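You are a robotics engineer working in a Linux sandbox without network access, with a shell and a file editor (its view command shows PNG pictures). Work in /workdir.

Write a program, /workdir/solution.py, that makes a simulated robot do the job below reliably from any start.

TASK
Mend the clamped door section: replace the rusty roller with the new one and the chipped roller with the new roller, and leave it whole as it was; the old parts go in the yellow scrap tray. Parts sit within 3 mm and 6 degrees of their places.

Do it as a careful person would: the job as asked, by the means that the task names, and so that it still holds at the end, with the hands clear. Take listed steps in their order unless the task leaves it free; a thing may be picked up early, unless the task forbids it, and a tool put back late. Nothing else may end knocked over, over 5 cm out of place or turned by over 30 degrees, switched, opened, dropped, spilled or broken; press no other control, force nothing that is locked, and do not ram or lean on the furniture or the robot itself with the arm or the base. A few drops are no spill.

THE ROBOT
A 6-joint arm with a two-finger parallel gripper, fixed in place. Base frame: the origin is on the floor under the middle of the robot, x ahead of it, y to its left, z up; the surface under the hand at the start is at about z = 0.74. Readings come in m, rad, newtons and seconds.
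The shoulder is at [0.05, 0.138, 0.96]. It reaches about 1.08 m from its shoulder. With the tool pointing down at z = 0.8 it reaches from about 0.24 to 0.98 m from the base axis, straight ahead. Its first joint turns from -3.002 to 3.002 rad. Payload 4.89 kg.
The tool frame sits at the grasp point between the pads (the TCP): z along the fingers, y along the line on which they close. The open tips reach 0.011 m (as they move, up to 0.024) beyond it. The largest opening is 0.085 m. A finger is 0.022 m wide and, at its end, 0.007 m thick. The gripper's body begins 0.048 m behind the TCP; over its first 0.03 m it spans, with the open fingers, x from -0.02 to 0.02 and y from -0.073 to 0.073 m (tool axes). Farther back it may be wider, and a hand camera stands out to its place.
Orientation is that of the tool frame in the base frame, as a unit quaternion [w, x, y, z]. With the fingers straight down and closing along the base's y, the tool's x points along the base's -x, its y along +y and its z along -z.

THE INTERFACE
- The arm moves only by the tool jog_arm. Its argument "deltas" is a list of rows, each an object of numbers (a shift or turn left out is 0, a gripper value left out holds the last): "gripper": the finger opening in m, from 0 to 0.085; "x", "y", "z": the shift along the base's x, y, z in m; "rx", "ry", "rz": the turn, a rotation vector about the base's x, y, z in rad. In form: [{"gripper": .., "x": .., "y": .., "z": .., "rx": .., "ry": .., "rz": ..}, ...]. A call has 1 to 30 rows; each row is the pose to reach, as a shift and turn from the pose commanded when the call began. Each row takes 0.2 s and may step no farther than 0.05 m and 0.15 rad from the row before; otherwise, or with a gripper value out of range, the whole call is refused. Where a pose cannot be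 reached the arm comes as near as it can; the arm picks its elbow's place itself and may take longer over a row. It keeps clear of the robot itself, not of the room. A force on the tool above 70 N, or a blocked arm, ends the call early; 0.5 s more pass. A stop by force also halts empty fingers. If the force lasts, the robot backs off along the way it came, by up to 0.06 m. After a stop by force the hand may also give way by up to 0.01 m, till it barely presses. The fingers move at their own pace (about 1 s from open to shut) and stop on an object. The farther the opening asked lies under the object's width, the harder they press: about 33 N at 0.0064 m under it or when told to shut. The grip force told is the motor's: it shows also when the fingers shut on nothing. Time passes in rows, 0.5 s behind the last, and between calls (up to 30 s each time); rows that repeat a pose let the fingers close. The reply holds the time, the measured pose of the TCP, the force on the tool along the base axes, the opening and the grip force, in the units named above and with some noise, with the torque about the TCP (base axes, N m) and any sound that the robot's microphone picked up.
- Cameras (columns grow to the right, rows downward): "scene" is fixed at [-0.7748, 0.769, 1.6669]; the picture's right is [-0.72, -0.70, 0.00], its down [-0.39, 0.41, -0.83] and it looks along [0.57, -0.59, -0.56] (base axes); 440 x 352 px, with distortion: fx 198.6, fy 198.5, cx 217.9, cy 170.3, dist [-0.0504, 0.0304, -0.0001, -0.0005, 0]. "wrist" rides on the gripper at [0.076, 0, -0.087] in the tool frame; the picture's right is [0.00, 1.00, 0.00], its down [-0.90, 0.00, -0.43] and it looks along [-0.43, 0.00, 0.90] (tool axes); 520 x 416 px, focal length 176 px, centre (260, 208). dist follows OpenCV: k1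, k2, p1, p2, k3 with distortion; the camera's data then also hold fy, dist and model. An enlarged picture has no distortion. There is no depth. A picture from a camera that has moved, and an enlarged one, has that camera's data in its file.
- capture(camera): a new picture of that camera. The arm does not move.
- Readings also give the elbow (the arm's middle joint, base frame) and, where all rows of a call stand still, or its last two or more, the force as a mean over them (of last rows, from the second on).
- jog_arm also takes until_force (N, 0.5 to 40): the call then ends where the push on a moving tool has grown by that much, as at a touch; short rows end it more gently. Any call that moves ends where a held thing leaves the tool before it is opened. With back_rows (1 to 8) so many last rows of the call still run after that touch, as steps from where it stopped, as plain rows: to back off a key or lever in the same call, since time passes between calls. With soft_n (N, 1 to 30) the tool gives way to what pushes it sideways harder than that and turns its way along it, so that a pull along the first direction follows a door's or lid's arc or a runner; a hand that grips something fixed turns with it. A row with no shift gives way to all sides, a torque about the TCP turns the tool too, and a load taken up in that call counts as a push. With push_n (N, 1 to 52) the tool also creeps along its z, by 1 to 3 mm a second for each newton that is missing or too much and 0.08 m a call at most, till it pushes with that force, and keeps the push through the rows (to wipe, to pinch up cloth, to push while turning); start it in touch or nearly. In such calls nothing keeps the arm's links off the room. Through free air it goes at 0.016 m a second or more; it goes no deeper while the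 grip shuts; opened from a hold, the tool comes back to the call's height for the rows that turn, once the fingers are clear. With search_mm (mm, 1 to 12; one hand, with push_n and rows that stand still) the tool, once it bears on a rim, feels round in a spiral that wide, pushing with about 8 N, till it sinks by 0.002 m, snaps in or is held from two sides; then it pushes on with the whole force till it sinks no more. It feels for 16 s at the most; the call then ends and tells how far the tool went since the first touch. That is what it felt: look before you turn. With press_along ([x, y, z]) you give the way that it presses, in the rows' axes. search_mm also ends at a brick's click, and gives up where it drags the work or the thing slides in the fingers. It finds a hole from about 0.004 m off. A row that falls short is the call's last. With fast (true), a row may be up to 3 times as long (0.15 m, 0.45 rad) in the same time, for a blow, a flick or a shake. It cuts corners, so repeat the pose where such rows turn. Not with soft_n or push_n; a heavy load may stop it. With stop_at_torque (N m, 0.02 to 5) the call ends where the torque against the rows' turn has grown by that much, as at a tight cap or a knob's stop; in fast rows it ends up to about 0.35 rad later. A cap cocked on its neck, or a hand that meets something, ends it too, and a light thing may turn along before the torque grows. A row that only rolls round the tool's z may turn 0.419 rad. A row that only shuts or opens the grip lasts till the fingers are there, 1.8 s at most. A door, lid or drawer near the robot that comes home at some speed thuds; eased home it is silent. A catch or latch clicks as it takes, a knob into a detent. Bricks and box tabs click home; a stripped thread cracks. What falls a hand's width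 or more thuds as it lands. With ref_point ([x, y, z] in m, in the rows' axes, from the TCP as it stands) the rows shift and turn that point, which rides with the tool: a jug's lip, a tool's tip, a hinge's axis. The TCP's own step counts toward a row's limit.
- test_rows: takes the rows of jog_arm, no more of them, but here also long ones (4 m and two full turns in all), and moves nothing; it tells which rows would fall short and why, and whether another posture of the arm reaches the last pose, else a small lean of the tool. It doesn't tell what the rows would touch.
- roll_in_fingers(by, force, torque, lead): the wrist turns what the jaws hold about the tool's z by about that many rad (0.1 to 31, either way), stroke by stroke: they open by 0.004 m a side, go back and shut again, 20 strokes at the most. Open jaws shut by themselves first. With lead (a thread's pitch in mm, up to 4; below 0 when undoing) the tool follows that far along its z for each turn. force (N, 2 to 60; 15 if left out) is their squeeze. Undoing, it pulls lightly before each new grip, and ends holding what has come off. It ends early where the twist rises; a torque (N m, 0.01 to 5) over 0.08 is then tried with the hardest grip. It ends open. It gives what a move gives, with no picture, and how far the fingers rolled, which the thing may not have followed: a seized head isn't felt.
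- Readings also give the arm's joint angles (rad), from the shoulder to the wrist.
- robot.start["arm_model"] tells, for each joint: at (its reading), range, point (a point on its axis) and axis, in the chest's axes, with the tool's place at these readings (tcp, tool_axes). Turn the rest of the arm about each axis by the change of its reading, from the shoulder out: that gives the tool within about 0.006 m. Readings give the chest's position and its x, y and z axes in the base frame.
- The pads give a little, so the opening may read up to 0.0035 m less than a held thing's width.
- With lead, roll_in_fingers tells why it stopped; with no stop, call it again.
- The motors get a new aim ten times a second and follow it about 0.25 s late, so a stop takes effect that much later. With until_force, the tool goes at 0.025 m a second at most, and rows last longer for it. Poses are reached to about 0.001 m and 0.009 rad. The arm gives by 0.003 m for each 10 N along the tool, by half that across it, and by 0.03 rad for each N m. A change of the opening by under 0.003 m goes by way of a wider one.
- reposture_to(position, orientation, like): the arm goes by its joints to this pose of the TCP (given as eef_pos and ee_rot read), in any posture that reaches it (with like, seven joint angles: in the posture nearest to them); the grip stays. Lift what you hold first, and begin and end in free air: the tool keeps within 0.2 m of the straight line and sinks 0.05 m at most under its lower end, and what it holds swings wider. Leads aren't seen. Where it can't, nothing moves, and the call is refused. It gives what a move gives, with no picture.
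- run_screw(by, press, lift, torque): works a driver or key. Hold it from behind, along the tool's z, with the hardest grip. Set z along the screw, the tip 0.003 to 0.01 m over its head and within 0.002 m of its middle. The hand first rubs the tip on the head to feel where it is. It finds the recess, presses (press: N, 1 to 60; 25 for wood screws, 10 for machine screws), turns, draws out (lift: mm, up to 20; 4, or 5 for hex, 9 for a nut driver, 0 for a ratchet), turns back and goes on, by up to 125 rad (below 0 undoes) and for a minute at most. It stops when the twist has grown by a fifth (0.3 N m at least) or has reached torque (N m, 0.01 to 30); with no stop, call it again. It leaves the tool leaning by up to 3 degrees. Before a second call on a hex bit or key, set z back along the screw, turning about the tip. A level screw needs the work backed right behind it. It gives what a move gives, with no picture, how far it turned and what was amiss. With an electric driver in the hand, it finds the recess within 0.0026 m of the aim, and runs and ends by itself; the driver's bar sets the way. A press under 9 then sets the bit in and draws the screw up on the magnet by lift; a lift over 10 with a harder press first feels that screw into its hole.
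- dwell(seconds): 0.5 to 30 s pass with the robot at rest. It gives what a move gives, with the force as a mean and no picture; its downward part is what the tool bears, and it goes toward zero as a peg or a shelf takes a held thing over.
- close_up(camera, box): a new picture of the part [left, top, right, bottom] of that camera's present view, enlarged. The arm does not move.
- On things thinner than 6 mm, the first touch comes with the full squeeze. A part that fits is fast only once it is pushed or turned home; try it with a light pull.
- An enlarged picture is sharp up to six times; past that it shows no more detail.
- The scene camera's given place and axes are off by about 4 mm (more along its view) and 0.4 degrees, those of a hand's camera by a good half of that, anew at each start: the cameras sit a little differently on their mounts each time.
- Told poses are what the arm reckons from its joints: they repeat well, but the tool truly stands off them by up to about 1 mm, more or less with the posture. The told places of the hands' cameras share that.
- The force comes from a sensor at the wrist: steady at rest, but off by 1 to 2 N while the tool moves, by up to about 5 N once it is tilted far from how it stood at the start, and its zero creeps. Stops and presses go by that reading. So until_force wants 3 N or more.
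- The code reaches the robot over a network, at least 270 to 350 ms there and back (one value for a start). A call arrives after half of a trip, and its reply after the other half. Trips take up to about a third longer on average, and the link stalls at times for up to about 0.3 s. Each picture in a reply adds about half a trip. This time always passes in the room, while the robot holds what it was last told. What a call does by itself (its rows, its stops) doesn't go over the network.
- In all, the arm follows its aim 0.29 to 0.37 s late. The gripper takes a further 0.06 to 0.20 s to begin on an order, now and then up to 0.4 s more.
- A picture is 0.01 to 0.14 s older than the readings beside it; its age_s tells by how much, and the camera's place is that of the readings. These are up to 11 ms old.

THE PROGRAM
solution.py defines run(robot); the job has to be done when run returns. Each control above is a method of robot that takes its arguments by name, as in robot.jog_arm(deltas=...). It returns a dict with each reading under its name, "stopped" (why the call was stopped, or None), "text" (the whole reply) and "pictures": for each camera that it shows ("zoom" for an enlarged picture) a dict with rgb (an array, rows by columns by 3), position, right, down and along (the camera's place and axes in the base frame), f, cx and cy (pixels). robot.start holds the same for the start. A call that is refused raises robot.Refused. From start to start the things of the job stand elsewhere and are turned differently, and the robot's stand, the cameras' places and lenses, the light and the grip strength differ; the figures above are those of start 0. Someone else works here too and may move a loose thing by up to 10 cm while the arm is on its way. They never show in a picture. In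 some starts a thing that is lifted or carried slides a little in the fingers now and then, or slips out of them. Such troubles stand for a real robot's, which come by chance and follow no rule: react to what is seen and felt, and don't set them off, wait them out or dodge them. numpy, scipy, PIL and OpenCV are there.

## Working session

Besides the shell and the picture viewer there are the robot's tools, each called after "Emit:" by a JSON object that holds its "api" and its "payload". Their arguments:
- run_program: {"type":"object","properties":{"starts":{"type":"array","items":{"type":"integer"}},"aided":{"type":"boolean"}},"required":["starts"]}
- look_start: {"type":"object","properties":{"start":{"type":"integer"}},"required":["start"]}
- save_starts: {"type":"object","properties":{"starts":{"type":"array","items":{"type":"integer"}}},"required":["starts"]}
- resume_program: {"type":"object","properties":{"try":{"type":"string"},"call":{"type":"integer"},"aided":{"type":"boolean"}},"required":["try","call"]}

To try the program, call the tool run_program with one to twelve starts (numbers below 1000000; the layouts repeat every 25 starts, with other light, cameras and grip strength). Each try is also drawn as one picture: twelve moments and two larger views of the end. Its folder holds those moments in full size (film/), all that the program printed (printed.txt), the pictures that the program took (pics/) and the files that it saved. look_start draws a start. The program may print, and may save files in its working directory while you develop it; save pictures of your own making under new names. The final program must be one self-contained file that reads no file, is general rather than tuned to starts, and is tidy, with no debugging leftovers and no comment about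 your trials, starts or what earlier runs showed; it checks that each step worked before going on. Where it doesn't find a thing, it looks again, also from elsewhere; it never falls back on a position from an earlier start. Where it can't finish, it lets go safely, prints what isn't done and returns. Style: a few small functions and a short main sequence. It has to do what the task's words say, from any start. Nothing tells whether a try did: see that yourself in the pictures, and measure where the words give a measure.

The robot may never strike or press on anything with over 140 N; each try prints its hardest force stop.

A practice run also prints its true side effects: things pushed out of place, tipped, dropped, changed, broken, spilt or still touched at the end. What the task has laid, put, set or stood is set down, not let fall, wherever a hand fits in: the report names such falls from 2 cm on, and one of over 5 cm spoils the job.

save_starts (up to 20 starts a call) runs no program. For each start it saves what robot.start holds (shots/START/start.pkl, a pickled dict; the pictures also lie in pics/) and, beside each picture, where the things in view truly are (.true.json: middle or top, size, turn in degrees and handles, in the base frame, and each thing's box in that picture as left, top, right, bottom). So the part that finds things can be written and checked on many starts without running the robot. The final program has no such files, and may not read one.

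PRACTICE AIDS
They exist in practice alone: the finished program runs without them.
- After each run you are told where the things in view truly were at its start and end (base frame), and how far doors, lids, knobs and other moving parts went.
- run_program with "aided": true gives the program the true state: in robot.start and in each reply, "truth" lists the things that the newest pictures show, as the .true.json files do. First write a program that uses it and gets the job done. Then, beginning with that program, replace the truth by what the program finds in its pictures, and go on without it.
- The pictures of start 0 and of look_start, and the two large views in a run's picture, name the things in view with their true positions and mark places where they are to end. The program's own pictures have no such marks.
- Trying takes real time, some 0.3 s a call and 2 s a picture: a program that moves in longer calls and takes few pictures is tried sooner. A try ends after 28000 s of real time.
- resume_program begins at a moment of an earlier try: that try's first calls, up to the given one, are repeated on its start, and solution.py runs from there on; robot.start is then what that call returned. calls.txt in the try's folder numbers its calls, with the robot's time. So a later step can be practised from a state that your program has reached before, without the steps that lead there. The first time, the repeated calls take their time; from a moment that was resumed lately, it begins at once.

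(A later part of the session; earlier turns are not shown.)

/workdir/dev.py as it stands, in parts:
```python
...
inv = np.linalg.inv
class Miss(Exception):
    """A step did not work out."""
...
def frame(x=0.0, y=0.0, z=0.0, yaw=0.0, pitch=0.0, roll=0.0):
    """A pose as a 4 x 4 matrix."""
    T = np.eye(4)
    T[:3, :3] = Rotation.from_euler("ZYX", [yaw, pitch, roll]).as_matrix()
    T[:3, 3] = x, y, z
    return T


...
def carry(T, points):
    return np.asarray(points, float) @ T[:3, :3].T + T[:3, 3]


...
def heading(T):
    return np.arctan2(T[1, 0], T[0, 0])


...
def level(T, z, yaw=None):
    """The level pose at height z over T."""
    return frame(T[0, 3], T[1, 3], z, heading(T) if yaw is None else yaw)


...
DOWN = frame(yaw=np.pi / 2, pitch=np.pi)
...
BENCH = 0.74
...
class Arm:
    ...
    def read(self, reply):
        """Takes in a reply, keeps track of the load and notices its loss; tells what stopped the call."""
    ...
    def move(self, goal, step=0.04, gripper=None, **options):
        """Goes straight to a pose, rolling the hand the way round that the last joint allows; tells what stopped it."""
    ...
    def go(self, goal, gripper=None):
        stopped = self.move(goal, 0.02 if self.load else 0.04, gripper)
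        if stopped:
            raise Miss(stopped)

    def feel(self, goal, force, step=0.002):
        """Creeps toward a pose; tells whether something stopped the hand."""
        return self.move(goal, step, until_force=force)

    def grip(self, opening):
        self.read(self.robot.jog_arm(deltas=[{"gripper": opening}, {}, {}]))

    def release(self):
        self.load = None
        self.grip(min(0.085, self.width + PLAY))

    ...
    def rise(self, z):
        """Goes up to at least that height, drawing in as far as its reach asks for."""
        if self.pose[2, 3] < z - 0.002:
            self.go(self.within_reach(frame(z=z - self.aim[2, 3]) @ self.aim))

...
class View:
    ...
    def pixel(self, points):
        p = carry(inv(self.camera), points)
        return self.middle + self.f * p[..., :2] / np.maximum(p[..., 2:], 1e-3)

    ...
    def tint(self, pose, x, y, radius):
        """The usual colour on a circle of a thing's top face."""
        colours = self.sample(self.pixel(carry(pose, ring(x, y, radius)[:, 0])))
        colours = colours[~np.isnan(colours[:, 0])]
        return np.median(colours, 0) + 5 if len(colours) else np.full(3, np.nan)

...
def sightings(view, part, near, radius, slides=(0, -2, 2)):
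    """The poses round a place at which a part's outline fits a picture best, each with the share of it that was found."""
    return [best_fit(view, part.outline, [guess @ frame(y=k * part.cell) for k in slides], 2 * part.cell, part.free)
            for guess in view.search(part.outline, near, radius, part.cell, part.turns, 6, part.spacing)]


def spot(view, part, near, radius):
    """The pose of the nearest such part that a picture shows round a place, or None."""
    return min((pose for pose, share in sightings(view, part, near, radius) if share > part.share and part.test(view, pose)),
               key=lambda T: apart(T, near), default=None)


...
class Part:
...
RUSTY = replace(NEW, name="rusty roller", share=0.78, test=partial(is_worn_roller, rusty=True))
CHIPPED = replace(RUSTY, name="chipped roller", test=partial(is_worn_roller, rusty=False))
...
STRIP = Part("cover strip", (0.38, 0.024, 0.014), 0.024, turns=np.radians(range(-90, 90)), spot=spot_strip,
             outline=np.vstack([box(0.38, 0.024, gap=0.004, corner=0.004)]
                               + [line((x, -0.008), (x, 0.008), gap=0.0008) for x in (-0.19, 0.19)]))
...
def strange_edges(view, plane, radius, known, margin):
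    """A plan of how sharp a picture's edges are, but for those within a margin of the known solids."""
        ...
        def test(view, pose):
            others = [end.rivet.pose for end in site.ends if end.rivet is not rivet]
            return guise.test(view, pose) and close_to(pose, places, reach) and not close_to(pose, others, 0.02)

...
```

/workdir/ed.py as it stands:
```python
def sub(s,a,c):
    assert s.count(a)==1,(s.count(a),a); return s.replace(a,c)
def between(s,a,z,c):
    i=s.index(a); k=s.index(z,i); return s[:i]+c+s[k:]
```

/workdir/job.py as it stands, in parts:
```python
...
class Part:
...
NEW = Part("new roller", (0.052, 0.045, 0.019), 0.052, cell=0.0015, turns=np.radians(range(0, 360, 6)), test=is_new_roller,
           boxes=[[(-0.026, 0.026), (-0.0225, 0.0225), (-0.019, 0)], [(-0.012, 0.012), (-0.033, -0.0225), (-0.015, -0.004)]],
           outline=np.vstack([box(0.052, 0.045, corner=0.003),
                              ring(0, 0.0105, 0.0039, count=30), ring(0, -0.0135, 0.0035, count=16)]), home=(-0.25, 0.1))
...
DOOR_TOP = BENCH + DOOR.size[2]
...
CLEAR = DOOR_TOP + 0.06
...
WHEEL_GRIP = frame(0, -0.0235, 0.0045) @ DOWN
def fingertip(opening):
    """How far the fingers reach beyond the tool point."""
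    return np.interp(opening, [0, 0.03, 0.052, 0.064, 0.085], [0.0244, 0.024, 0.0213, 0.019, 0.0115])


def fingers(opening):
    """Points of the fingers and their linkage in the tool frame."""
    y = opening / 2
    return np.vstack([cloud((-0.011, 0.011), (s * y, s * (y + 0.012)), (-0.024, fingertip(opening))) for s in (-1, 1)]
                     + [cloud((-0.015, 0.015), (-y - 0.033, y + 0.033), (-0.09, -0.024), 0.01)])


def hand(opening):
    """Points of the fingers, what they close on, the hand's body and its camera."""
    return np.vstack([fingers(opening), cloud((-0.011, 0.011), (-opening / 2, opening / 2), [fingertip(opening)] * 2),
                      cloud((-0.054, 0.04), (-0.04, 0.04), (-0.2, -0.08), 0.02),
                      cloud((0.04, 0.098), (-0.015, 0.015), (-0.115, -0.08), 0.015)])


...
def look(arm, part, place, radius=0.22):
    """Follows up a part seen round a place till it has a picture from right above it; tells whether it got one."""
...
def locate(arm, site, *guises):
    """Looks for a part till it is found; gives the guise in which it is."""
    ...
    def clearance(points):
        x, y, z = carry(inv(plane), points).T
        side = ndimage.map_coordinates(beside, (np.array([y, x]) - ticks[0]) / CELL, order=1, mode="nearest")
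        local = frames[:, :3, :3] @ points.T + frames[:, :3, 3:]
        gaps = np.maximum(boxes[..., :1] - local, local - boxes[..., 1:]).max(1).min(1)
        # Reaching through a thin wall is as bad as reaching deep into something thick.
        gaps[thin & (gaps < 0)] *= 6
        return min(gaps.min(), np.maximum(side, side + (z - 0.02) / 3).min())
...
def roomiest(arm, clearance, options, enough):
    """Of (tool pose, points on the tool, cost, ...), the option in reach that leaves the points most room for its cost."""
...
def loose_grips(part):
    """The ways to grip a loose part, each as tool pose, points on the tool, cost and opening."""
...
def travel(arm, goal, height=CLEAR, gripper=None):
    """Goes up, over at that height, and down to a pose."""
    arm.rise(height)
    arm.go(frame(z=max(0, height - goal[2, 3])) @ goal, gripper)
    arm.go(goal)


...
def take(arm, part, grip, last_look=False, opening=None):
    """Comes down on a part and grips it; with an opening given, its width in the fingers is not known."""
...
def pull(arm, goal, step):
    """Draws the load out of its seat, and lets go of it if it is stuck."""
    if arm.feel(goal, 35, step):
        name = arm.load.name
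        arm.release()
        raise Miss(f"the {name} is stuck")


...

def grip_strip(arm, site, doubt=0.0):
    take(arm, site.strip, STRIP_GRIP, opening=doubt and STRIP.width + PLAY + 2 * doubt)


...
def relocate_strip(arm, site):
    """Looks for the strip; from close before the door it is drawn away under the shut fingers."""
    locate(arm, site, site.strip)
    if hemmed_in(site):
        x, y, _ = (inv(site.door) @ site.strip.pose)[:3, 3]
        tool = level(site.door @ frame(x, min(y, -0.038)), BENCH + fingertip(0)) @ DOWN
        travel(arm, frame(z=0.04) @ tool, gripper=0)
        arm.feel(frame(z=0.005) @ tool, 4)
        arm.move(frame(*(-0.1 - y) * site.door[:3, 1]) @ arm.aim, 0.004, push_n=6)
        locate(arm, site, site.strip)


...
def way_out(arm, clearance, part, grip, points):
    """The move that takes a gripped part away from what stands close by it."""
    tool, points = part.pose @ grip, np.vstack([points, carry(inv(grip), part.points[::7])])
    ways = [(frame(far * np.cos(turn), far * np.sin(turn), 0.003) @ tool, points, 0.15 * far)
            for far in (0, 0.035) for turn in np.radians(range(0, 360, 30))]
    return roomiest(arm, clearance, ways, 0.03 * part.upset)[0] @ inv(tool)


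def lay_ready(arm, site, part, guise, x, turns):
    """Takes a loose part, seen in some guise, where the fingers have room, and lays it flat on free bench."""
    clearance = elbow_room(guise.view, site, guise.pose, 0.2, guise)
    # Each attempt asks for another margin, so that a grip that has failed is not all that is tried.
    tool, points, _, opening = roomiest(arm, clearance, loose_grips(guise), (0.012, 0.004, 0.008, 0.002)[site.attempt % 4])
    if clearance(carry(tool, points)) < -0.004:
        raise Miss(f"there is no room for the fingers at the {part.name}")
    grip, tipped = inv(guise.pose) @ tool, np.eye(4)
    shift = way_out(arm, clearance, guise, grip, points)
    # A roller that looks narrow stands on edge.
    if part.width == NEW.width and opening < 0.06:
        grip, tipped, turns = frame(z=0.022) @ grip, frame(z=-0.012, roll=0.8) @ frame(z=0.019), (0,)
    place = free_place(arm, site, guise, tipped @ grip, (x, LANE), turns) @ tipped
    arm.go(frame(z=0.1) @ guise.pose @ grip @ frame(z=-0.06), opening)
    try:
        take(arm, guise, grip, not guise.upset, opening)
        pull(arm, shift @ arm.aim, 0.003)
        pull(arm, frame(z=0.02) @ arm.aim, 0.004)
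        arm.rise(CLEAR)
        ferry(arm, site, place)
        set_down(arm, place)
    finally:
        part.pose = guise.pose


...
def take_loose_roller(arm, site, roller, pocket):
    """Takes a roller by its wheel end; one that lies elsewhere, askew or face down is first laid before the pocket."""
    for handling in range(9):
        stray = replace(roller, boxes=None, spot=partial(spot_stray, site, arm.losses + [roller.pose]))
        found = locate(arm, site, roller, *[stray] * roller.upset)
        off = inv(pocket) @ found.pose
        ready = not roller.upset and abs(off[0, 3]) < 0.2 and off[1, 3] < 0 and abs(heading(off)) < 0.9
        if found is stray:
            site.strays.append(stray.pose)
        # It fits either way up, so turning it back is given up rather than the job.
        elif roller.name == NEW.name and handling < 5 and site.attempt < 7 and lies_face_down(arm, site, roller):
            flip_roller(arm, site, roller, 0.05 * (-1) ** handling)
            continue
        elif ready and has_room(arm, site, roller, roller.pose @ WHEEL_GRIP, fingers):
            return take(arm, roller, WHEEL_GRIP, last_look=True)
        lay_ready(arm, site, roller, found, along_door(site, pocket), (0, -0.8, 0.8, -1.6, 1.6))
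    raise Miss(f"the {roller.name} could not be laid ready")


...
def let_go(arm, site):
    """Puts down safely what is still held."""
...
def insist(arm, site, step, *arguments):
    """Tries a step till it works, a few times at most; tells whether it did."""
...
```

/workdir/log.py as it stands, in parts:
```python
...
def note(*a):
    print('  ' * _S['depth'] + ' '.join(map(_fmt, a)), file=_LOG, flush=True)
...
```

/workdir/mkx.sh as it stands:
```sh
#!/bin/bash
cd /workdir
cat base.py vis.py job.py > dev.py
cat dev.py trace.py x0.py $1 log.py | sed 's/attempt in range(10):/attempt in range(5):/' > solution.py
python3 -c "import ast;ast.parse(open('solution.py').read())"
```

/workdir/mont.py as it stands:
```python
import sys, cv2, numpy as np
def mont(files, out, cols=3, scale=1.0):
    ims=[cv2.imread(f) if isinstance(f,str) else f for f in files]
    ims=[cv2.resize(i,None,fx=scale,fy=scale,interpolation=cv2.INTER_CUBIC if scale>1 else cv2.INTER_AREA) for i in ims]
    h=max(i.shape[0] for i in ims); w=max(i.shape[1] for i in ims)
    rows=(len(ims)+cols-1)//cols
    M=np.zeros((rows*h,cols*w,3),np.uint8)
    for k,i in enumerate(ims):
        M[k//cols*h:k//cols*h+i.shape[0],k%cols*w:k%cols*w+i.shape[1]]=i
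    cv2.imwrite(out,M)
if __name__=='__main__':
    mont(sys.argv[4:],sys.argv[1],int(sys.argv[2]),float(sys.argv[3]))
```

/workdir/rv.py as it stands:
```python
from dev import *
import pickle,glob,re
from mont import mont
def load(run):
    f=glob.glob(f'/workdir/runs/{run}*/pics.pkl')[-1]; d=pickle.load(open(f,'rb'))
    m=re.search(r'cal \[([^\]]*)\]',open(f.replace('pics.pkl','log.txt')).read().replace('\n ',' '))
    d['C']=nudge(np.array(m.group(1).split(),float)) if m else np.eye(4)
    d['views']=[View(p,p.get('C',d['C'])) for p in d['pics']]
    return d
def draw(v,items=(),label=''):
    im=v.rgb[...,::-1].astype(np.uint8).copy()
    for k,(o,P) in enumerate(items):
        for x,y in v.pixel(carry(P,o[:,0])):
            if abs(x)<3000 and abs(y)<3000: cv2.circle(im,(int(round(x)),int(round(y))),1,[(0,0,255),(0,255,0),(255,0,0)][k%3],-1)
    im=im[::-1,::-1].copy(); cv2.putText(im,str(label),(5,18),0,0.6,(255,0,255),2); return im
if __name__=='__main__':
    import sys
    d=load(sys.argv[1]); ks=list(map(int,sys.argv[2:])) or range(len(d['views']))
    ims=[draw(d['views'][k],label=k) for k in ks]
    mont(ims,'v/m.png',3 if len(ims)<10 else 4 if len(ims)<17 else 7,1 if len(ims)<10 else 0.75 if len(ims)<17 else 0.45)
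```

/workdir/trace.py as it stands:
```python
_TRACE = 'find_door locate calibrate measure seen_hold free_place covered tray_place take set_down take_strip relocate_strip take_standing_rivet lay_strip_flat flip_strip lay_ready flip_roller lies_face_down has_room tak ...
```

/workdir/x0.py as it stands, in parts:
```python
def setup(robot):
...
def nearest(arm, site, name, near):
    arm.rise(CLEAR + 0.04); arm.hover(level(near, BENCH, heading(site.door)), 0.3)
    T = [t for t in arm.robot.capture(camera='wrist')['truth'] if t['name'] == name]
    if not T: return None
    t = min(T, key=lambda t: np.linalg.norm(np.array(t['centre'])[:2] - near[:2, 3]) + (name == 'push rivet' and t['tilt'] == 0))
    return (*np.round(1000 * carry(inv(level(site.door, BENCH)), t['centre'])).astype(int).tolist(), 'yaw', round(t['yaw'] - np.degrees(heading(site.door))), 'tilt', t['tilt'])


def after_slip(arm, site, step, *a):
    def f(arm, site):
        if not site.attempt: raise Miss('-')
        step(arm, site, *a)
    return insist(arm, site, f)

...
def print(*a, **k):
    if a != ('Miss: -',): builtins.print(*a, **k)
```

View /workdir/v/m.png

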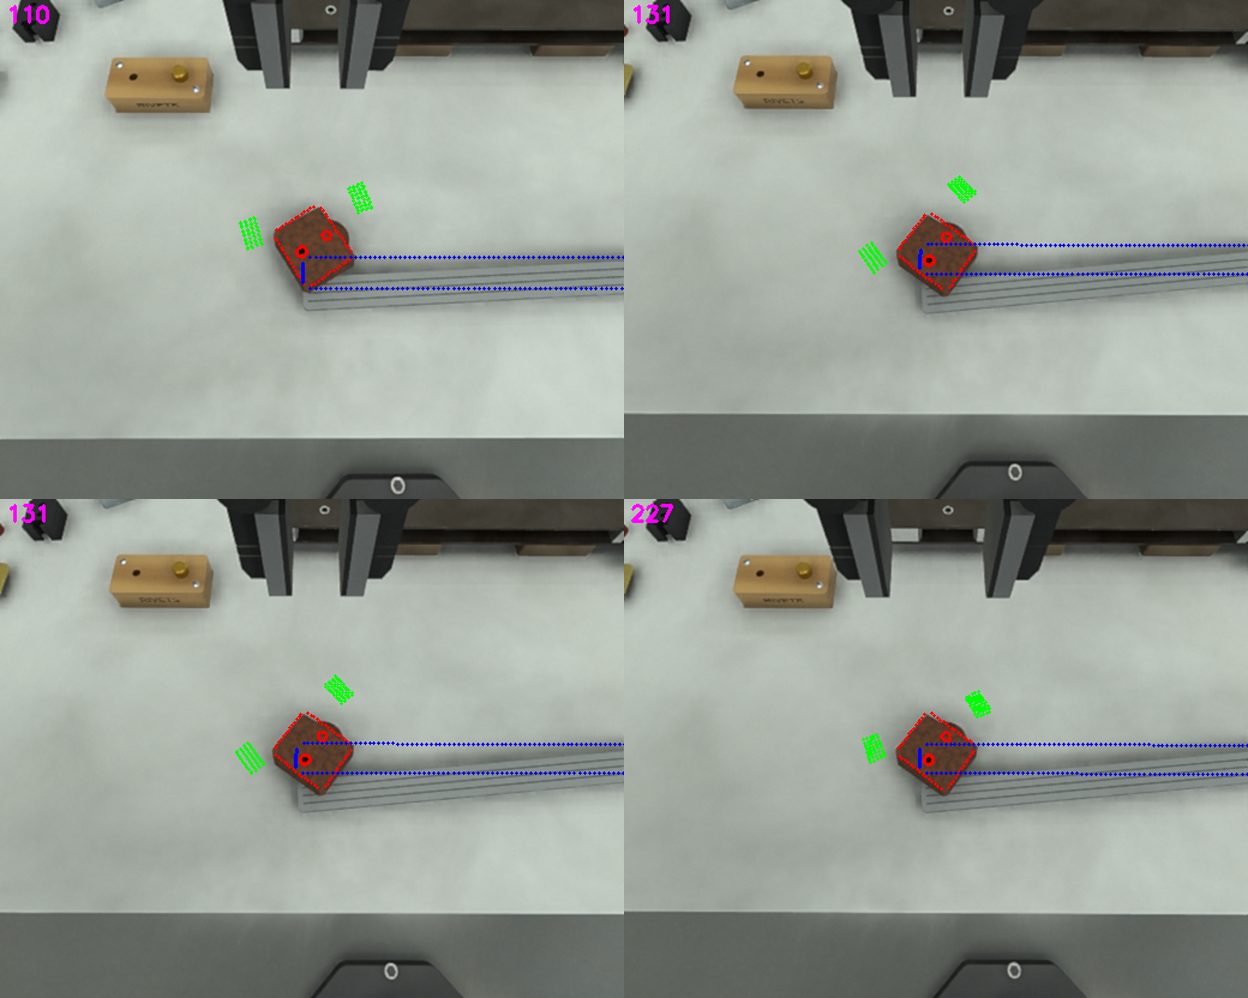

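```bash
cd /workdir && cp job.py job10.py && python3 - <<'E'
from ed import *
s=open('job.py').read()
s=sub(s,'''def grip_strip(arm, site, doubt=0.0):''','''def drag(arm, tool, shift):
    """Presses the shut fingers on what lies on the bench under a tool pose, and draws it along by a level shift."""
    tool = level(tool, BENCH + fingertip(0), heading(tool @ inv(DOWN))) @ DOWN
    travel(arm, frame(z=0.06) @ tool, gripper=0)
    if arm.feel(frame(z=0.005) @ tool, 4):
        arm.move(frame(*shift) @ arm.aim, 0.004, push_n=6)


def grip_strip(arm, site, doubt=0.0):''')
s=between(s,'''        tool = level(site.door @ frame(x, min(y, -0.038))''','''        locate(arm, site, site.strip)


def lay_strip_flat''','''        drag(arm, site.door @ frame(x, min(y, -0.038)) @ DOWN, (-0.1 - y) * site.door[:2, 1])
''')
s=sub(s,'''def lay_ready(arm, site, part, guise, x, turns):''','''def drag_clear(arm, clearance, part):
    """Draws a part away from what it lies against, pressing as near its middle as there is room for the hand."""
    points = hand(0)
    presses = [(part.pose @ frame(x, y, fingertip(0), turn) @ DOWN, points, 0.2 * np.hypot(x, y))
               for x, y in product((-0.012, 0, 0.012), repeat=2) for turn in np.radians(range(0, 360, 45))]
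    tool = roomiest(arm, clearance, presses, 0.006)[0]
    drag(arm, tool, 1.5 * way_out(arm, clearance, part, inv(part.pose) @ tool, points)[:2, 3])


def lay_ready(arm, site, part, guise, x, turns):''')
s=between(s,'''    tool, points, _, opening = roomiest(arm, clearance, loose_grips(guise)''','''    grip, tipped = inv(guise.pose) @ tool''','''    margin = (0.012, 0.004, 0.008, 0.002)[site.attempt % 4]
    tool, points, cost, opening = roomiest(arm, clearance, loose_grips(guise), margin)
    cramped, roller = clearance(carry(tool, points)) < -0.004, part.width == NEW.width
    # A roller that can only be pinched by its corners tends to squirt out of the fingers.
    if roller and (cramped or cost > 0.024) and site.attempt % 2 and guise.pose[2, 3] < DOOR_TOP:
        part.pose, part.upset = guise.pose, True
        return drag_clear(arm, clearance, guise)
    if cramped:
        raise Miss(f"there is no room for the fingers at the {part.name}")
''')
s=sub(s,'''    if part.width == NEW.width and opening < 0.06:''','''    if roller and opening < 0.06:''')
s=sub(s,'''is first laid before the pocket."""
    for handling in range(9):
''','''is first laid before the pocket."""
    # In falling it may have knocked the parked strip aside.
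    if roller.upset:
        arm.rise(CLEAR + 0.04)
        look(arm, site.strip, site.strip.pose, 0.06)
    for handling in range(9):
''')
open('job.py','w').write(s)
s=open('trace.py').read().replace('lay_ready ','lay_ready drag drag_clear ')
open('trace.py','w').write(s)
E
cat > e16.py <<'E'

def again(arm, site, roller, pocket):
    let_go(arm, site); take_loose_roller(arm, site, roller, pocket)

def leave(arm, pose):
    part = arm.load; goal = pose @ inv(arm.hold)
    travel(arm, frame(0, 0, 0.03) @ goal)
    arm.feel(frame(z=-0.015) @ goal, 3, 0.0015)
    arm.release(); arm.grip(0.085)
    arm.go(arm.aim @ frame(z=-0.06)); arm.rise(CLEAR + 0.04)
    part.upset = True

def run(robot):
    arm, site = setup(robot); D = site.door
    rng = np.random.default_rng(int(abs(D[0, 3] * 1e6))); U = rng.uniform
    insist(arm, site, park_strip)
    end = site.ends[rng.integers(2)]; kind = rng.integers(3)
    roller = end.worn if kind else end.new
    locate(arm, site, site.tray)
    if kind:
        insist(arm, site, park_rivet, end)
        take(arm, end.worn, WHEEL_GRIP); pull(arm, end.pocket @ frame(y=-0.045) @ inv(arm.hold), 0.003); arm.rise(CLEAR)
    elif not insist(arm, site, again, roller, end.pocket): return
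    for k in range(5):
        S = site.strip.pose
        x = [U(-0.19, -0.165), U(-0.1, 0.1), U(0.165, 0.19), U(-0.15, 0.15), U(-0.15, 0.15)][k]
        y = [U(0.02, 0.034), U(0.02, 0.034), U(0.02, 0.034), U(0.008, 0.02), U(0.04, 0.045)][k]
        yaw = rng.choice([-1, 1]) * U(0.5, 1.0) + rng.choice([0, np.pi / 2, -np.pi / 2])
        try: leave(arm, level(S @ frame(x, y, 0, yaw), BENCH + 0.021))
        except Miss as m:
            print('setup', m); let_go(arm, site); arm.release()
        note('== drop', k); n = _S['n']; _S['tag'] = k
        print(k, 'pic', len(_S['pics']), nearest(arm, site, roller.name, roller.pose), end=' ')
        roller.pose = frame(*U(-0.06, 0.06, 2)) @ roller.pose
        site.strip.pose = S @ frame(U(-0.01, 0.01), U(-0.012, 0.012), 0, U(-0.06, 0.06))
        if not after_slip(arm, site, again, roller, end.pocket): return
        print('  calls', _S['n'] - n)
    let_go(arm, site)
E
awk 'length>125' job.py; ./mkx.sh e16.py
```

```text
(no output)
```

Emit:
{"api": "run_program", "payload": {"starts": [117,101,105,112], "aided": true}}

```text
start 117: the program ran to its end; ended at 1221 s after 590 calls; force stops 0; side effects: none; picture: runs/059_start117/film.png
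truly, at the start (base frame, m): new roller middle [0.424, 0.759, 0.749], turned 87.0 degrees; new roller middle [0.305, 0.842, 0.749], turned 162.0 degrees; cover strip middle [0.534, 0.506, 0.799], turned -45.0 degrees; rusty roller middle [0.41, 0.615, 0.777], turned -45.0 degrees; chipped roller middle [0.643, 0.382, 0.777], turned -45.0 degrees; yellow scrap tray top [0.804, 0.286, 0.744], turned -45.0 degrees; chipped roller wheel middle [0.633, 0.372, 0.777], turned to 0.0 degrees (shut 0.0, open 360.0); rusty roller wheel middle [0.4, 0.605, 0.777], turned to 0.0 degrees (shut 0.0, open 360.0); yellow scrap tray middle [0.804, 0.286, 0.755], turned -45.0 degrees; leaflet middle [0.729, 0.652, 0.875], turned -37.0 degrees
truly, at the end (base frame, m): new roller middle [0.271, 0.482, 0.759], turned 7.0 degrees; cover strip middle [0.37, 0.342, 0.747], turned -45.0 degrees; rusty roller middle [0.41, 0.615, 0.777], turned -45.0 degrees; yellow scrap tray top [0.804, 0.286, 0.744], turned -45.0 degrees; axle cap middle [0.237, 0.916, 0.747], turned -45.0 degrees; end block middle [0.219, 0.85, 0.752], turned -42.0 degrees; knurled nut middle [0.202, 0.963, 0.746], turned -45.0 degrees; spacer ring middle [0.171, 0.886, 0.744], turned -45.0 degrees; grooved wheel middle [0.133, 0.939, 0.746], turned -45.0 degrees; sweeper brush middle [0.148, 1.011, 0.751], turned -49.0 degrees; grease tub middle [0.41, 0.962, 0.775], turned -33.0 degrees; side plate middle [0.085, 0.87, 0.751], turned -45.0 degrees; plate rest middle [0.085, 0.87, 0.745], turned -45.0 degrees; flanged bush middle [0.08, 0.978, 0.747], turned -45.0 degrees; bearing box middle [0.452, 1.103, 0.77], turned -42.0 degrees; leaflet middle [0.14, 1.272, 0.873], turned -45.0 degrees
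truly, parts that move: chipped roller wheel turns from 0 (shut) to 360 (open) degrees: 0 at the start, 0 to 0 on the way, 0 at the end; rusty roller wheel turns from 0 (shut) to 360 (open) degrees: 0 at the start, 0 to 0 on the way, 0 at the end; new roller wheel turns from 0 (shut) to 360 (open) degrees: 0 at the start, -4.5 to 9 on the way, -3.3 at the end; new roller wheel turns from 0 (shut) to 360 (open) degrees: 0 at the start, 0 to 0 on the way, 0 at the end; new roller wheel turns from 0 (shut) to 360 (open) degrees: 0 at the start, 0 to 0 on the way, 0 at the end; new roller wheel turns from 0 (shut) to 360 (open) degrees: -3.3 at the start, -3.3 to -3.3 on the way, -3.3 at the end; new roller wheel turns from 0 (shut) to 360 (open) degrees: -0.4 at the start, -0.4 to -0.4 on the way, -0.4 at the end; new roller wheel turns from 0 (shut) to 360 (open) degrees: -0.4 at the start, -0.4 to -0.4 on the way, -0.4 at the end
0 pic 20 (-169, -202, 19, 'yaw', 52, 'tilt', 18)   calls 84
1 pic 44 (-17, -199, 18, 'yaw', -30, 'tilt', 17)   calls 80
2 pic 64 (185, -204, 20, 'yaw', -126, 'tilt', 18) Miss: no new roller was found
Miss: no new roller was found
Miss: no new roller was found
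Miss: no new roller was found

start 101: the program ran to its end; ended at 1218 s after 577 calls; force stops 0; side effects: none; picture: runs/059_start101/film.png
truly, at the start (base frame, m): new roller middle [0.464, 0.772, 0.749], turned 149.0 degrees; new roller middle [0.564, 0.753, 0.749], turned -135.0 degrees; cover strip middle [0.64, 0.541, 0.799], turned -45.0 degrees; rusty roller middle [0.516, 0.65, 0.777], turned -45.0 degrees; chipped roller middle [0.749, 0.417, 0.777], turned -45.0 degrees; yellow scrap tray top [0.944, 0.396, 0.744], turned -50.0 degrees; rusty roller wheel middle [0.506, 0.641, 0.777], turned to 0.0 degrees (shut 0.0, open 360.0); chipped roller wheel middle [0.74, 0.407, 0.777], turned to 0.0 degrees (shut 0.0, open 360.0)
truly, at the end (base frame, m): new roller middle [0.464, 0.772, 0.749], turned 149.0 degrees; new roller middle [0.564, 0.753, 0.749], turned -135.0 degrees; push rivet middle [0.523, 0.658, 0.784], turned -45.0 degrees; push rivet middle [0.384, 0.713, 0.763], turned -45.0 degrees; cover strip middle [0.454, 0.359, 0.747], turned -54.0 degrees; rusty roller middle [0.516, 0.65, 0.777], turned -45.0 degrees; chipped roller middle [0.497, 0.333, 0.761], turned 179.0 degrees; yellow scrap tray top [0.944, 0.396, 0.744], turned -50.0 degrees; chipped roller wheel middle [0.497, 0.346, 0.759], turned to -94.5 degrees (shut 0.0, open 360.0); rusty roller wheel middle [0.506, 0.641, 0.777], turned to 0.0 degrees (shut 0.0, open 360.0); yellow scrap tray middle [0.944, 0.396, 0.755], turned -50.0 degrees
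truly, parts that move: rusty roller wheel turns from 0 (shut) to 360 (open) degrees: 0 at the start, 0 to 0 on the way, 0 at the end; chipped roller wheel turns from 0 (shut) to 360 (open) degrees: 0 at the start, -94.5 to 0.8 on the way, -94.5 at the end; new roller wheel turns from 0 (shut) to 360 (open) degrees: 0 at the start, 0 to 0 on the way, 0 at the end; new roller wheel turns from 0 (shut) to 360 (open) degrees: 0 at the start, 0 to 0 on the way, 0 at the end; new roller wheel turns from 0 (shut) to 360 (open) degrees: 0 at the start, 0 to 0 on the way, 0 at the end
0 pic 14 (-167, -199, 19, 'yaw', -29, 'tilt', 18) Miss: no chipped roller was found
Miss: no chipped roller was found
Miss: no chipped roller was found
  calls 298
1 pic 152 (44, -206, 21, 'yaw', 220, 'tilt', 20) Miss: no chipped roller was found
Miss: the chipped roller is not in the fingers
Miss: no chipped roller was found
Miss: the chipped roller is not in the fingers

start 105: the program ran to its end; ended at 752 s after 359 calls; force stops 0; side effects: none; picture: runs/059_start105/film.png
truly, at the start (base frame, m): new roller middle [0.375, 0.719, 0.749], turned -152.0 degrees; new roller middle [0.495, 0.712, 0.749], turned 150.0 degrees; cover strip middle [0.605, 0.435, 0.799], turned -45.0 degrees; rusty roller middle [0.48, 0.544, 0.777], turned -45.0 degrees; chipped roller middle [0.714, 0.311, 0.777], turned -45.0 degrees; yellow scrap tray top [0.899, 0.233, 0.744], turned -6.0 degrees
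truly, at the end (base frame, m): new roller middle [0.375, 0.719, 0.749], turned -152.0 degrees; new roller middle [0.495, 0.712, 0.749], turned 150.0 degrees; cover strip middle [0.442, 0.273, 0.747], turned -45.0 degrees; rusty roller middle [0.321, 0.427, 0.759], turned -88.0 degrees; chipped roller middle [0.714, 0.311, 0.777], turned -45.0 degrees; yellow scrap tray top [0.899, 0.233, 0.744], turned -6.0 degrees; yellow scrap tray middle [0.899, 0.233, 0.755], turned -6.0 degrees; seal box middle [1.146, 0.396, 0.782], turned -49.0 degrees
truly, parts that move: chipped roller wheel turns from 0 (shut) to 360 (open) degrees: 0 at the start, 0 to 0 on the way, 0 at the end; rusty roller wheel turns from 0 (shut) to 360 (open) degrees: 0 at the start, -0.3 to 0 on the way, -0.3 at the end; new roller wheel turns from 0 (shut) to 360 (open) degrees: 0 at the start, 0 to 0 on the way, 0 at the end; new roller wheel turns from 0 (shut) to 360 (open) degrees: 0 at the start, 0 to 0 on the way, 0 at the end; new roller wheel turns from 0 (shut) to 360 (open) degrees: 0 at the start, 0 to 0 on the way, 0 at the end
0 pic 14 (-196, -208, 19, 'yaw', -43, 'tilt', 24) Miss: no rusty roller was found
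Miss: no rusty roller was found
Miss: no rusty roller was found
Miss: no rusty roller was found

start 112: the program ran to its end; ended at 847 s after 428 calls; force stops 0; side effects: none; picture: runs/059_start112/film.png
truly, at the start (base frame, m): new roller middle [0.586, 0.736, 0.749], turned -12.0 degrees; new roller middle [0.478, 0.523, 0.749], turned -8.0 degrees; cover strip middle [0.64, 0.541, 0.799], turned -45.0 degrees; rusty roller middle [0.516, 0.65, 0.777], turned -45.0 degrees; chipped roller middle [0.749, 0.417, 0.777], turned -45.0 degrees; yellow scrap tray top [0.861, 0.331, 0.744], turned -41.0 degrees; side plate middle [0.191, 0.906, 0.751], turned -45.0 degrees; plate rest middle [0.191, 0.906, 0.745], turned -45.0 degrees; end block middle [0.325, 0.885, 0.752], turned -42.0 degrees; rusty roller wheel middle [0.506, 0.641, 0.777], turned to 0.0 degrees (shut 0.0, open 360.0); spacer ring middle [0.278, 0.921, 0.744], turned -45.0 degrees
truly, at the end (base frame, m): new roller middle [0.529, 0.386, 0.757], turned -179.0 degrees; new roller middle [0.675, 0.322, 0.749], turned -45.0 degrees; push rivet middle [0.523, 0.658, 0.784], turned -45.0 degrees; push rivet middle [0.756, 0.425, 0.784], turned -45.0 degrees; cover strip middle [0.473, 0.378, 0.747], turned -45.0 degrees; rusty roller middle [0.516, 0.65, 0.777], turned -45.0 degrees; chipped roller middle [0.749, 0.417, 0.777], turned -45.0 degrees; yellow scrap tray top [0.861, 0.331, 0.744], turned -41.0 degrees; new roller wheel middle [0.665, 0.312, 0.749], turned to -8.5 degrees (shut 0.0, open 360.0); chipped roller wheel middle [0.739, 0.408, 0.777], turned to 0.0 degrees (shut 0.0, open 360.0); yellow scrap tray middle [0.861, 0.331, 0.755], turned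 -41.0 degrees; rusty roller wheel middle [0.506, 0.641, 0.777], turned to 0.0 degrees (shut 0.0, open 360.0)
truly, parts that move: rusty roller wheel turns from 0 (shut) to 360 (open) degrees: 0 at the start, 0 to 0 on the way, 0 at the end; new roller wheel turns from 0 (shut) to 360 (open) degrees: 0 at the start, -8.5 to 6.2 on the way, -8.5 at the end; chipped roller wheel turns from 0 (shut) to 360 (open) degrees: 0 at the start, 0 to 0 on the way, 0 at the end; new roller wheel turns from 0 (shut) to 360 (open) degrees: 0 at the start, 0 to 0 on the way, 0 at the end; new roller wheel turns from 0 (shut) to 360 (open) degrees: 0 at the start, 0 to 0 on the way, 0 at the end; new roller wheel turns from 0 (shut) to 360 (open) degrees: -0.7 at the start, -0.7 to -0.7 on the way, -0.7 at the end; new roller wheel turns from 0 (shut) to 360 (open) degrees: -0.7 at the start, -0.7 to -0.7 on the way, -0.7 at the end; new roller wheel turns from 0 (shut) to 360 (open) degrees: -0.7 at the start, -0.7 to -0.7 on the way, -0.7 at the end
Miss: the new roller slipped out of the fingers
setup the new roller slipped out of the fingers
0 pic 25 (120, -127, 9, 'yaw', 0, 'tilt', 0)   calls 66
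1 pic 41 (66, -207, 21, 'yaw', -120, 'tilt', 20)   calls 43
2 pic 54 (197, -205, 19, 'yaw', 31, 'tilt', 23)   calls 63
setup the new roller slipped out of the fingers
3 pic 68 (167, -149, 9, 'yaw', -10, 'tilt', 0)   calls 52
4 pic 83 (66, -207, 20, 'yaw', -119, 'tilt', 20)   calls 71
```

```bash
cd /workdir && cat > t65.py <<'E'
from rv import *
def p(D,T): 
    if T is None: return None
    E=inv(D)@T; return np.round(np.r_[E[:3,3],np.degrees(heading(E))],3).tolist()
ims=[]
for run,name,ks in [('059_start117','new roller',[65,66,67]),('059_start101','chipped roller',[15,16,17,153,154,155]),('059_start105','rusty roller',[15,16,17])]:
    d=load(run); D=d['D']; part={'n':NEW,'c':CHIPPED,'r':RUSTY}[name[0]]
    for k in ks:
        v=d['views'][k]; P=d['pics'][k]
        T=[t for t in P['truth'] if t['name']==name and t['tilt']>5 and t['tilt']<170]
        if not T: print(run,k,'none'); continue
        near=frame(*T[0]['centre'][:2],BENCH+0.019)
        s=sorted(sightings(v,part,near,0.03),key=lambda s:-s[1])[0]
        slope,ticks=strange_edges(v,near,0.1,P['solids'],0.007)
        st=[t for t in P['truth'] if t['name']=='cover strip']
        sp=[po for po,so in P['solids'] if abs(so[0][1]-0.19)<1e-6]
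        print(run,k,round(s[1],2),part.test(v,s[0]),p(D,sp[0]) if sp else None, st and p(D,frame(*st[0]['centre'],np.radians(st[0]['yaw']))))
        im=draw(v,[(part.outline,s[0])]+[(STRIP.outline,x) for x in sp],k)
        e=cv2.resize(np.clip(slope*1000,0,255).astype(np.uint8)[::-1],(134,134)); im[-134:,:134]=e[...,None]
        ims.append(im)
mont(ims,'v/m.png',4,0.75)
E
python3 t65.py
```

```text
059_start117 65 0.67 False [0.008, -0.25, 0.754, -0.749] [-0.0, -0.231, 0.747, -0.017]
059_start117 66 0.14 False [-0.001, -0.235, 0.754, 0.21] [-0.0, -0.231, 0.747, -0.017]
059_start117 67 0.05 False [-0.001, -0.235, 0.754, 0.21] [-0.0, -0.231, 0.747, -0.017]
059_start101 15 0.84 True [0.009, -0.235, 0.754, -1.13] [0.0, -0.23, 0.747, -0.014]
059_start101 16 0.76 True [0.007, -0.236, 0.754, -0.613] [0.0, -0.23, 0.747, -0.014]
059_start101 17 0.71 True [0.007, -0.236, 0.754, -0.613] [0.0, -0.23, 0.747, -0.014]
059_start101 153 0.72 True [0.005, -0.245, 0.754, -1.454] [0.0, -0.23, 0.747, -0.014]
059_start101 154 0.79 True [0.002, -0.228, 0.754, 0.01] [0.0, -0.23, 0.747, -0.014]
059_start101 155 0.75 True [0.002, -0.228, 0.754, 0.01] [0.0, -0.23, 0.747, -0.014]
059_start105 15 0.7 False [-0.008, -0.229, 0.754, 1.26] [-0.001, -0.231, 0.747, 0.056]
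059_start105 16 0.62 True [-0.005, -0.238, 0.754, 1.51] [-0.001, -0.231, 0.747, 0.056]
059_start105 17 0.61 True [-0.005, -0.238, 0.754, 1.51] [-0.001, -0.231, 0.747, 0.056]
```

View /workdir/v/m.png

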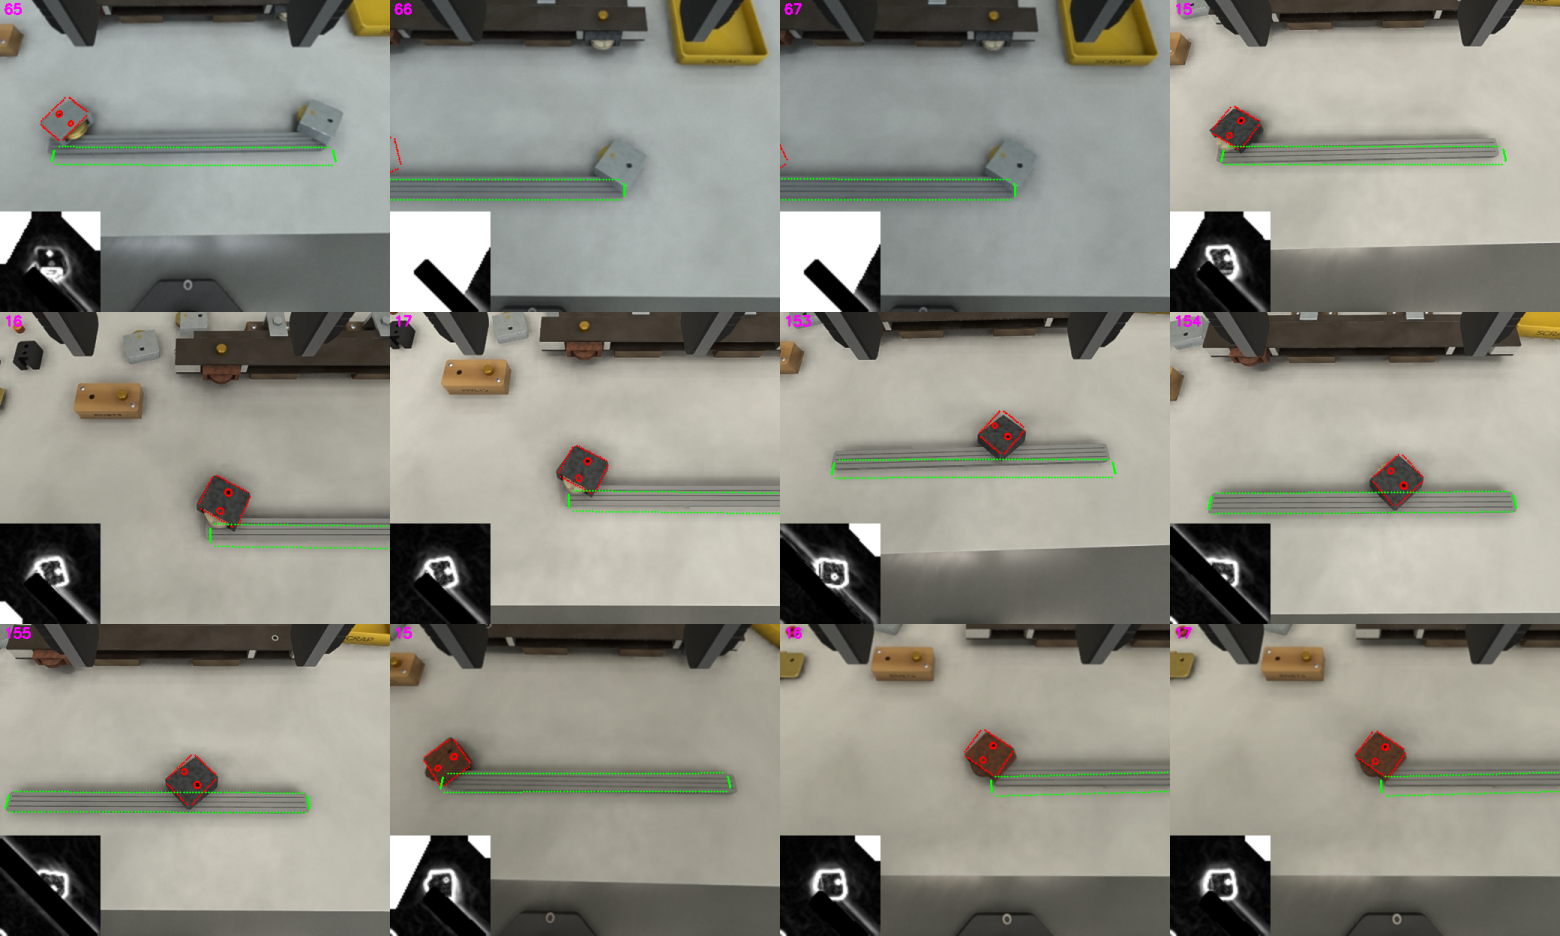

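```bash
cd /workdir && cat > t66.py <<'E'
from rv import *
import dev
def cases(runs):
    for run in runs:
        d=load(run); D=d['D']
        for k,(v,P) in enumerate(zip(d['views'],d['pics'])):
            if P['load'] or not P['truth'] or not P['solids'] or v.f>600: continue
            for t in P['truth']:
                if t['name'] in ('new roller','rusty roller','chipped roller') and 8<t['tilt']<172 and t['centre'][2]<0.78:
                    if np.linalg.norm(P['T'][:2,3]-t['centre'][:2])<0.1 and P['T'][2,3]>1: yield run,k,v,P,t,D
if __name__=='__main__':
  for run,k,v,P,t,D in cases(['059_start117','059_start101','059_start105']):
    if k>60 and k%3: continue
    near=frame(*t['centre'][:2],BENCH+0.019,heading(D))
    part={'n':NEW,'c':CHIPPED,'r':RUSTY}[t['name'][0]]
    slope,ticks=strange_edges(v,near,0.25,P['solids'],0.007)
    edges=slope>0.1
    labels,count=ndimage.label(ndimage.binary_dilation(edges,iterations=2)); out=[]
    for l in range(1,count+1):
        patch=edges&(labels==l); pts=ticks[np.argwhere(patch)[:,::-1]]
        if np.hypot(*pts.T).min()<0.03:
            (x,y),sides,turn=cv2.minAreaRect(pts.astype(np.float32)); out.append(np.round(1000*np.sort(sides)).tolist())
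    s=max(sightings(v,part,near,0.03),key=lambda s:s[1])
    s6=max(sightings(v,replace(part,free=(0,1,2,3,4,5)),near,0.03),key=lambda s:s[1])
    print(run[-3:],k,t['name'][0],t['tilt'],out,'%.2f'%s[1],part.test(v,s[0]),'%.2f'%s6[1],part.test(v,s6[0]),[o.name for o in (NEW,RUSTY,CHIPPED) if o.name!=part.name and spot(v,o,near,0.02) is not None])
E
python3 t66.py | awk 'NR<=45'
```

```text
117 20 n 18 [[12.0, 30.0], [8.0, 11.0]] 0.87 False 0.89 False []
117 22 n 18 [[15.0, 96.0], [12.0, 12.0]] 0.70 False 0.71 False []
117 23 n 18 [[15.0, 243.0], [12.0, 12.0]] 0.72 False 0.73 False []
117 24 n 18 [[12.0, 243.0], [12.0, 12.0]] 0.72 False 0.72 False []
117 30 n 18 [[30.0, 243.0], [11.0, 13.0]] 0.70 False 0.77 True []
117 35 n 18 [[45.0, 246.0], [11.0, 11.0]] 0.77 False 0.90 False []
117 38 n 18 [[44.0, 247.0], [11.0, 11.0]] 0.81 False 0.86 False ['chipped roller']
117 44 n 17 [[9.0, 27.0], [6.0, 15.0], [11.0, 11.0]] 0.86 False 0.85 False ['chipped roller']
117 45 n 17 [[86.0, 185.0], [9.0, 180.0], [11.0, 11.0]] 0.70 False 0.72 False []
117 46 n 17 [[57.0, 390.0], [11.0, 11.0]] 0.70 False 0.66 False []
117 47 n 17 [[59.0, 390.0], [11.0, 11.0]] 0.68 False 0.67 False []
117 48 n 17 [[57.0, 393.0], [11.0, 11.0]] 0.67 False 0.67 False []
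117 53 n 17 [[54.0, 357.0]] 0.75 True 0.88 True []
117 55 n 17 [[63.0, 243.0], [11.0, 13.0]] 0.77 False 0.85 False []
117 58 n 17 [[51.0, 243.0], [11.0, 13.0]] 0.81 False 0.90 False ['chipped roller']
117 66 n 18 [[43.0, 245.0], [11.0, 13.0]] 0.63 False 0.79 False []
117 75 n 18 [[35.0, 244.0], [11.0, 11.0]] 0.62 False 0.86 True []
117 90 n 17 [[18.0, 243.0], [11.0, 13.0]] 0.68 False 0.70 False []
117 108 n 18 [[43.0, 244.0], [12.0, 12.0]] 0.64 False 0.78 False []
117 144 n 18 [[51.0, 249.0], [13.0, 13.0]] 0.63 False 0.84 False []
117 168 n 17 [[23.0, 31.0], [24.0, 243.0], [11.0, 11.0]] 0.70 False 0.67 False []
117 186 n 18 [[54.0, 252.0], [13.0, 13.0]] 0.65 False 0.80 False []
117 192 n 17 [[43.0, 289.0], [11.0, 18.0]] 0.73 False 0.80 True []
117 207 n 17 [[43.0, 288.0], [11.0, 13.0]] 0.70 False 0.75 False []
101 14 c 18 [[48.0, 285.0]] 0.91 True 0.92 True []
101 16 c 18 [[171.0, 299.0]] 0.90 True 0.95 True []
101 17 c 18 [[79.0, 284.0]] 0.80 True 0.89 True []
101 18 c 18 [[180.0, 300.0]] 0.76 True 0.91 True []
101 19 c 18 [[180.0, 300.0]] 0.81 True 0.92 True []
101 27 c 18 [[79.0, 284.0]] 0.73 True 0.90 True []
101 29 c 18 [[79.0, 286.0]] 0.72 True 0.87 True []
101 41 c 18 [[79.0, 285.0]] 0.73 True 0.89 True []
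101 59 c 18 [[165.0, 301.0]] 0.85 True 0.93 True []
101 60 c 18 [[67.0, 287.0]] 0.71 True 0.89 True []
101 63 c 18 [[67.0, 287.0]] 0.76 True 0.88 True []
101 102 c 18 [[162.0, 302.0]] 0.87 True 0.92 True []
101 105 c 18 [[165.0, 302.0]] 0.77 True 0.93 True []
101 114 c 18 [[70.0, 287.0]] 0.73 True 0.91 True []
101 153 c 20 [[61.0, 378.0]] 0.73 False 0.93 True []
101 156 c 20 [[42.0, 348.0]] 0.79 True 0.92 True []
101 162 c 20 [[42.0, 351.0]] 0.75 True 0.90 True []
101 168 c 20 [[42.0, 351.0]] 0.78 True 0.93 True []
101 192 c 20 [[36.0, 81.0]] 0.74 True 0.95 True []
101 195 c 22 [[42.0, 355.0]] 0.76 True 0.84 True []
101 198 c 22 [[42.0, 349.0]] 0.77 False 0.86 True []
```

```bash
cd /workdir && cat > t67.py <<'E'
from t66 import *
ims=[]
for run,k,v,P,t,D in cases(['059_start117','059_start112']):
    if k>70 and k%3: continue
    near=frame(*t['centre'][:2],BENCH+0.019,heading(D))
    part=NEW
    if t['name'][0]!='n': continue
    S=sightings(v,replace(part,free=(0,1,2,3,4,5)),near,0.03)
    s=max(S,key=lambda s:s[1]); pose=s[0]
    face, hole, axle = v.tint(pose, 0, 0, 0.02), v.tint(pose, 0, 0.0105, 0.0028), v.tint(pose, 0, -0.0135, 0.0015)
    warmth = (axle[0] / axle[2]) / (face[0] / face[2])
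    print(run[-3:],k,len(S),'%.2f'%s[1],'dyaw %.0f'%((np.degrees(heading(pose))-t['yaw']+180)%360-180),'tilt %.0f'%np.degrees(np.arccos(pose[2,2])),'hole %.2f warm %.2f face %.2f'%(hole.sum()/face.sum(),warmth,face.mean()/np.median(v.rgb)))
    im=draw(v,[(part.outline[::2],pose)],'')[::-1,::-1]; x,y=v.pixel(pose[:3,3]).astype(int); im=cv2.getRectSubPix(np.ascontiguousarray(im),(110,110),(float(x),float(y)))
    im=cv2.resize(im[::-1,::-1],(220,220)); cv2.putText(im,str(k),(5,18),0,0.6,(255,0,255),2); ims.append(im)
mont(ims[:21],'v/m.png',7,1)
E
python3 t67.py | head -24
```

```text
117 20 1 0.89 dyaw 2 tilt 5 hole 0.80 warm 1.22 face 1.13
117 22 1 0.71 dyaw -2 tilt 15 hole 0.81 warm 1.64 face 0.87
117 23 1 0.73 dyaw -1 tilt 13 hole 0.84 warm 1.67 face 0.88
117 24 1 0.72 dyaw -1 tilt 11 hole 0.81 warm 1.71 face 0.87
117 30 1 0.77 dyaw 0 tilt 13 hole 0.60 warm 1.75 face 0.88
117 35 1 0.90 dyaw 1 tilt 14 hole 0.69 warm 1.49 face 0.80
117 38 1 0.86 dyaw 1 tilt 12 hole 0.70 warm 1.47 face 0.81
117 44 1 0.85 dyaw -1 tilt 11 hole 0.75 warm 1.21 face 1.15
117 45 1 0.72 dyaw -4 tilt 5 hole 0.76 warm 1.72 face 0.89
117 46 1 0.66 dyaw -2 tilt 3 hole 0.74 warm 1.64 face 0.91
117 47 1 0.67 dyaw -2 tilt 4 hole 0.73 warm 1.67 face 0.92
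117 48 1 0.67 dyaw -2 tilt 3 hole 0.74 warm 1.67 face 0.92
117 53 1 0.88 dyaw 0 tilt 15 hole 0.55 warm 1.82 face 0.89
117 55 1 0.85 dyaw 1 tilt 13 hole 0.73 warm 1.48 face 0.80
117 58 1 0.90 dyaw 1 tilt 15 hole 0.68 warm 1.49 face 0.81
117 64 2 0.89 dyaw 3 tilt 4 hole 0.77 warm 1.20 face 1.22
117 66 1 0.79 dyaw -1 tilt 16 hole 0.65 warm 1.76 face 0.89
117 67 1 0.77 dyaw -0 tilt 16 hole 0.55 warm 1.76 face 0.90
117 68 1 0.79 dyaw -1 tilt 17 hole 0.63 warm 1.77 face 0.89
117 75 1 0.86 dyaw -1 tilt 17 hole 0.60 warm 1.75 face 0.86
117 90 1 0.70 dyaw -1 tilt 13 hole 0.76 warm 1.70 face 0.88
117 108 1 0.78 dyaw -2 tilt 18 hole 0.67 warm 1.77 face 0.89
117 144 1 0.84 dyaw -1 tilt 17 hole 0.64 warm 1.76 face 0.89
117 168 1 0.67 dyaw -1 tilt 14 hole 0.77 warm 1.70 face 0.88
```

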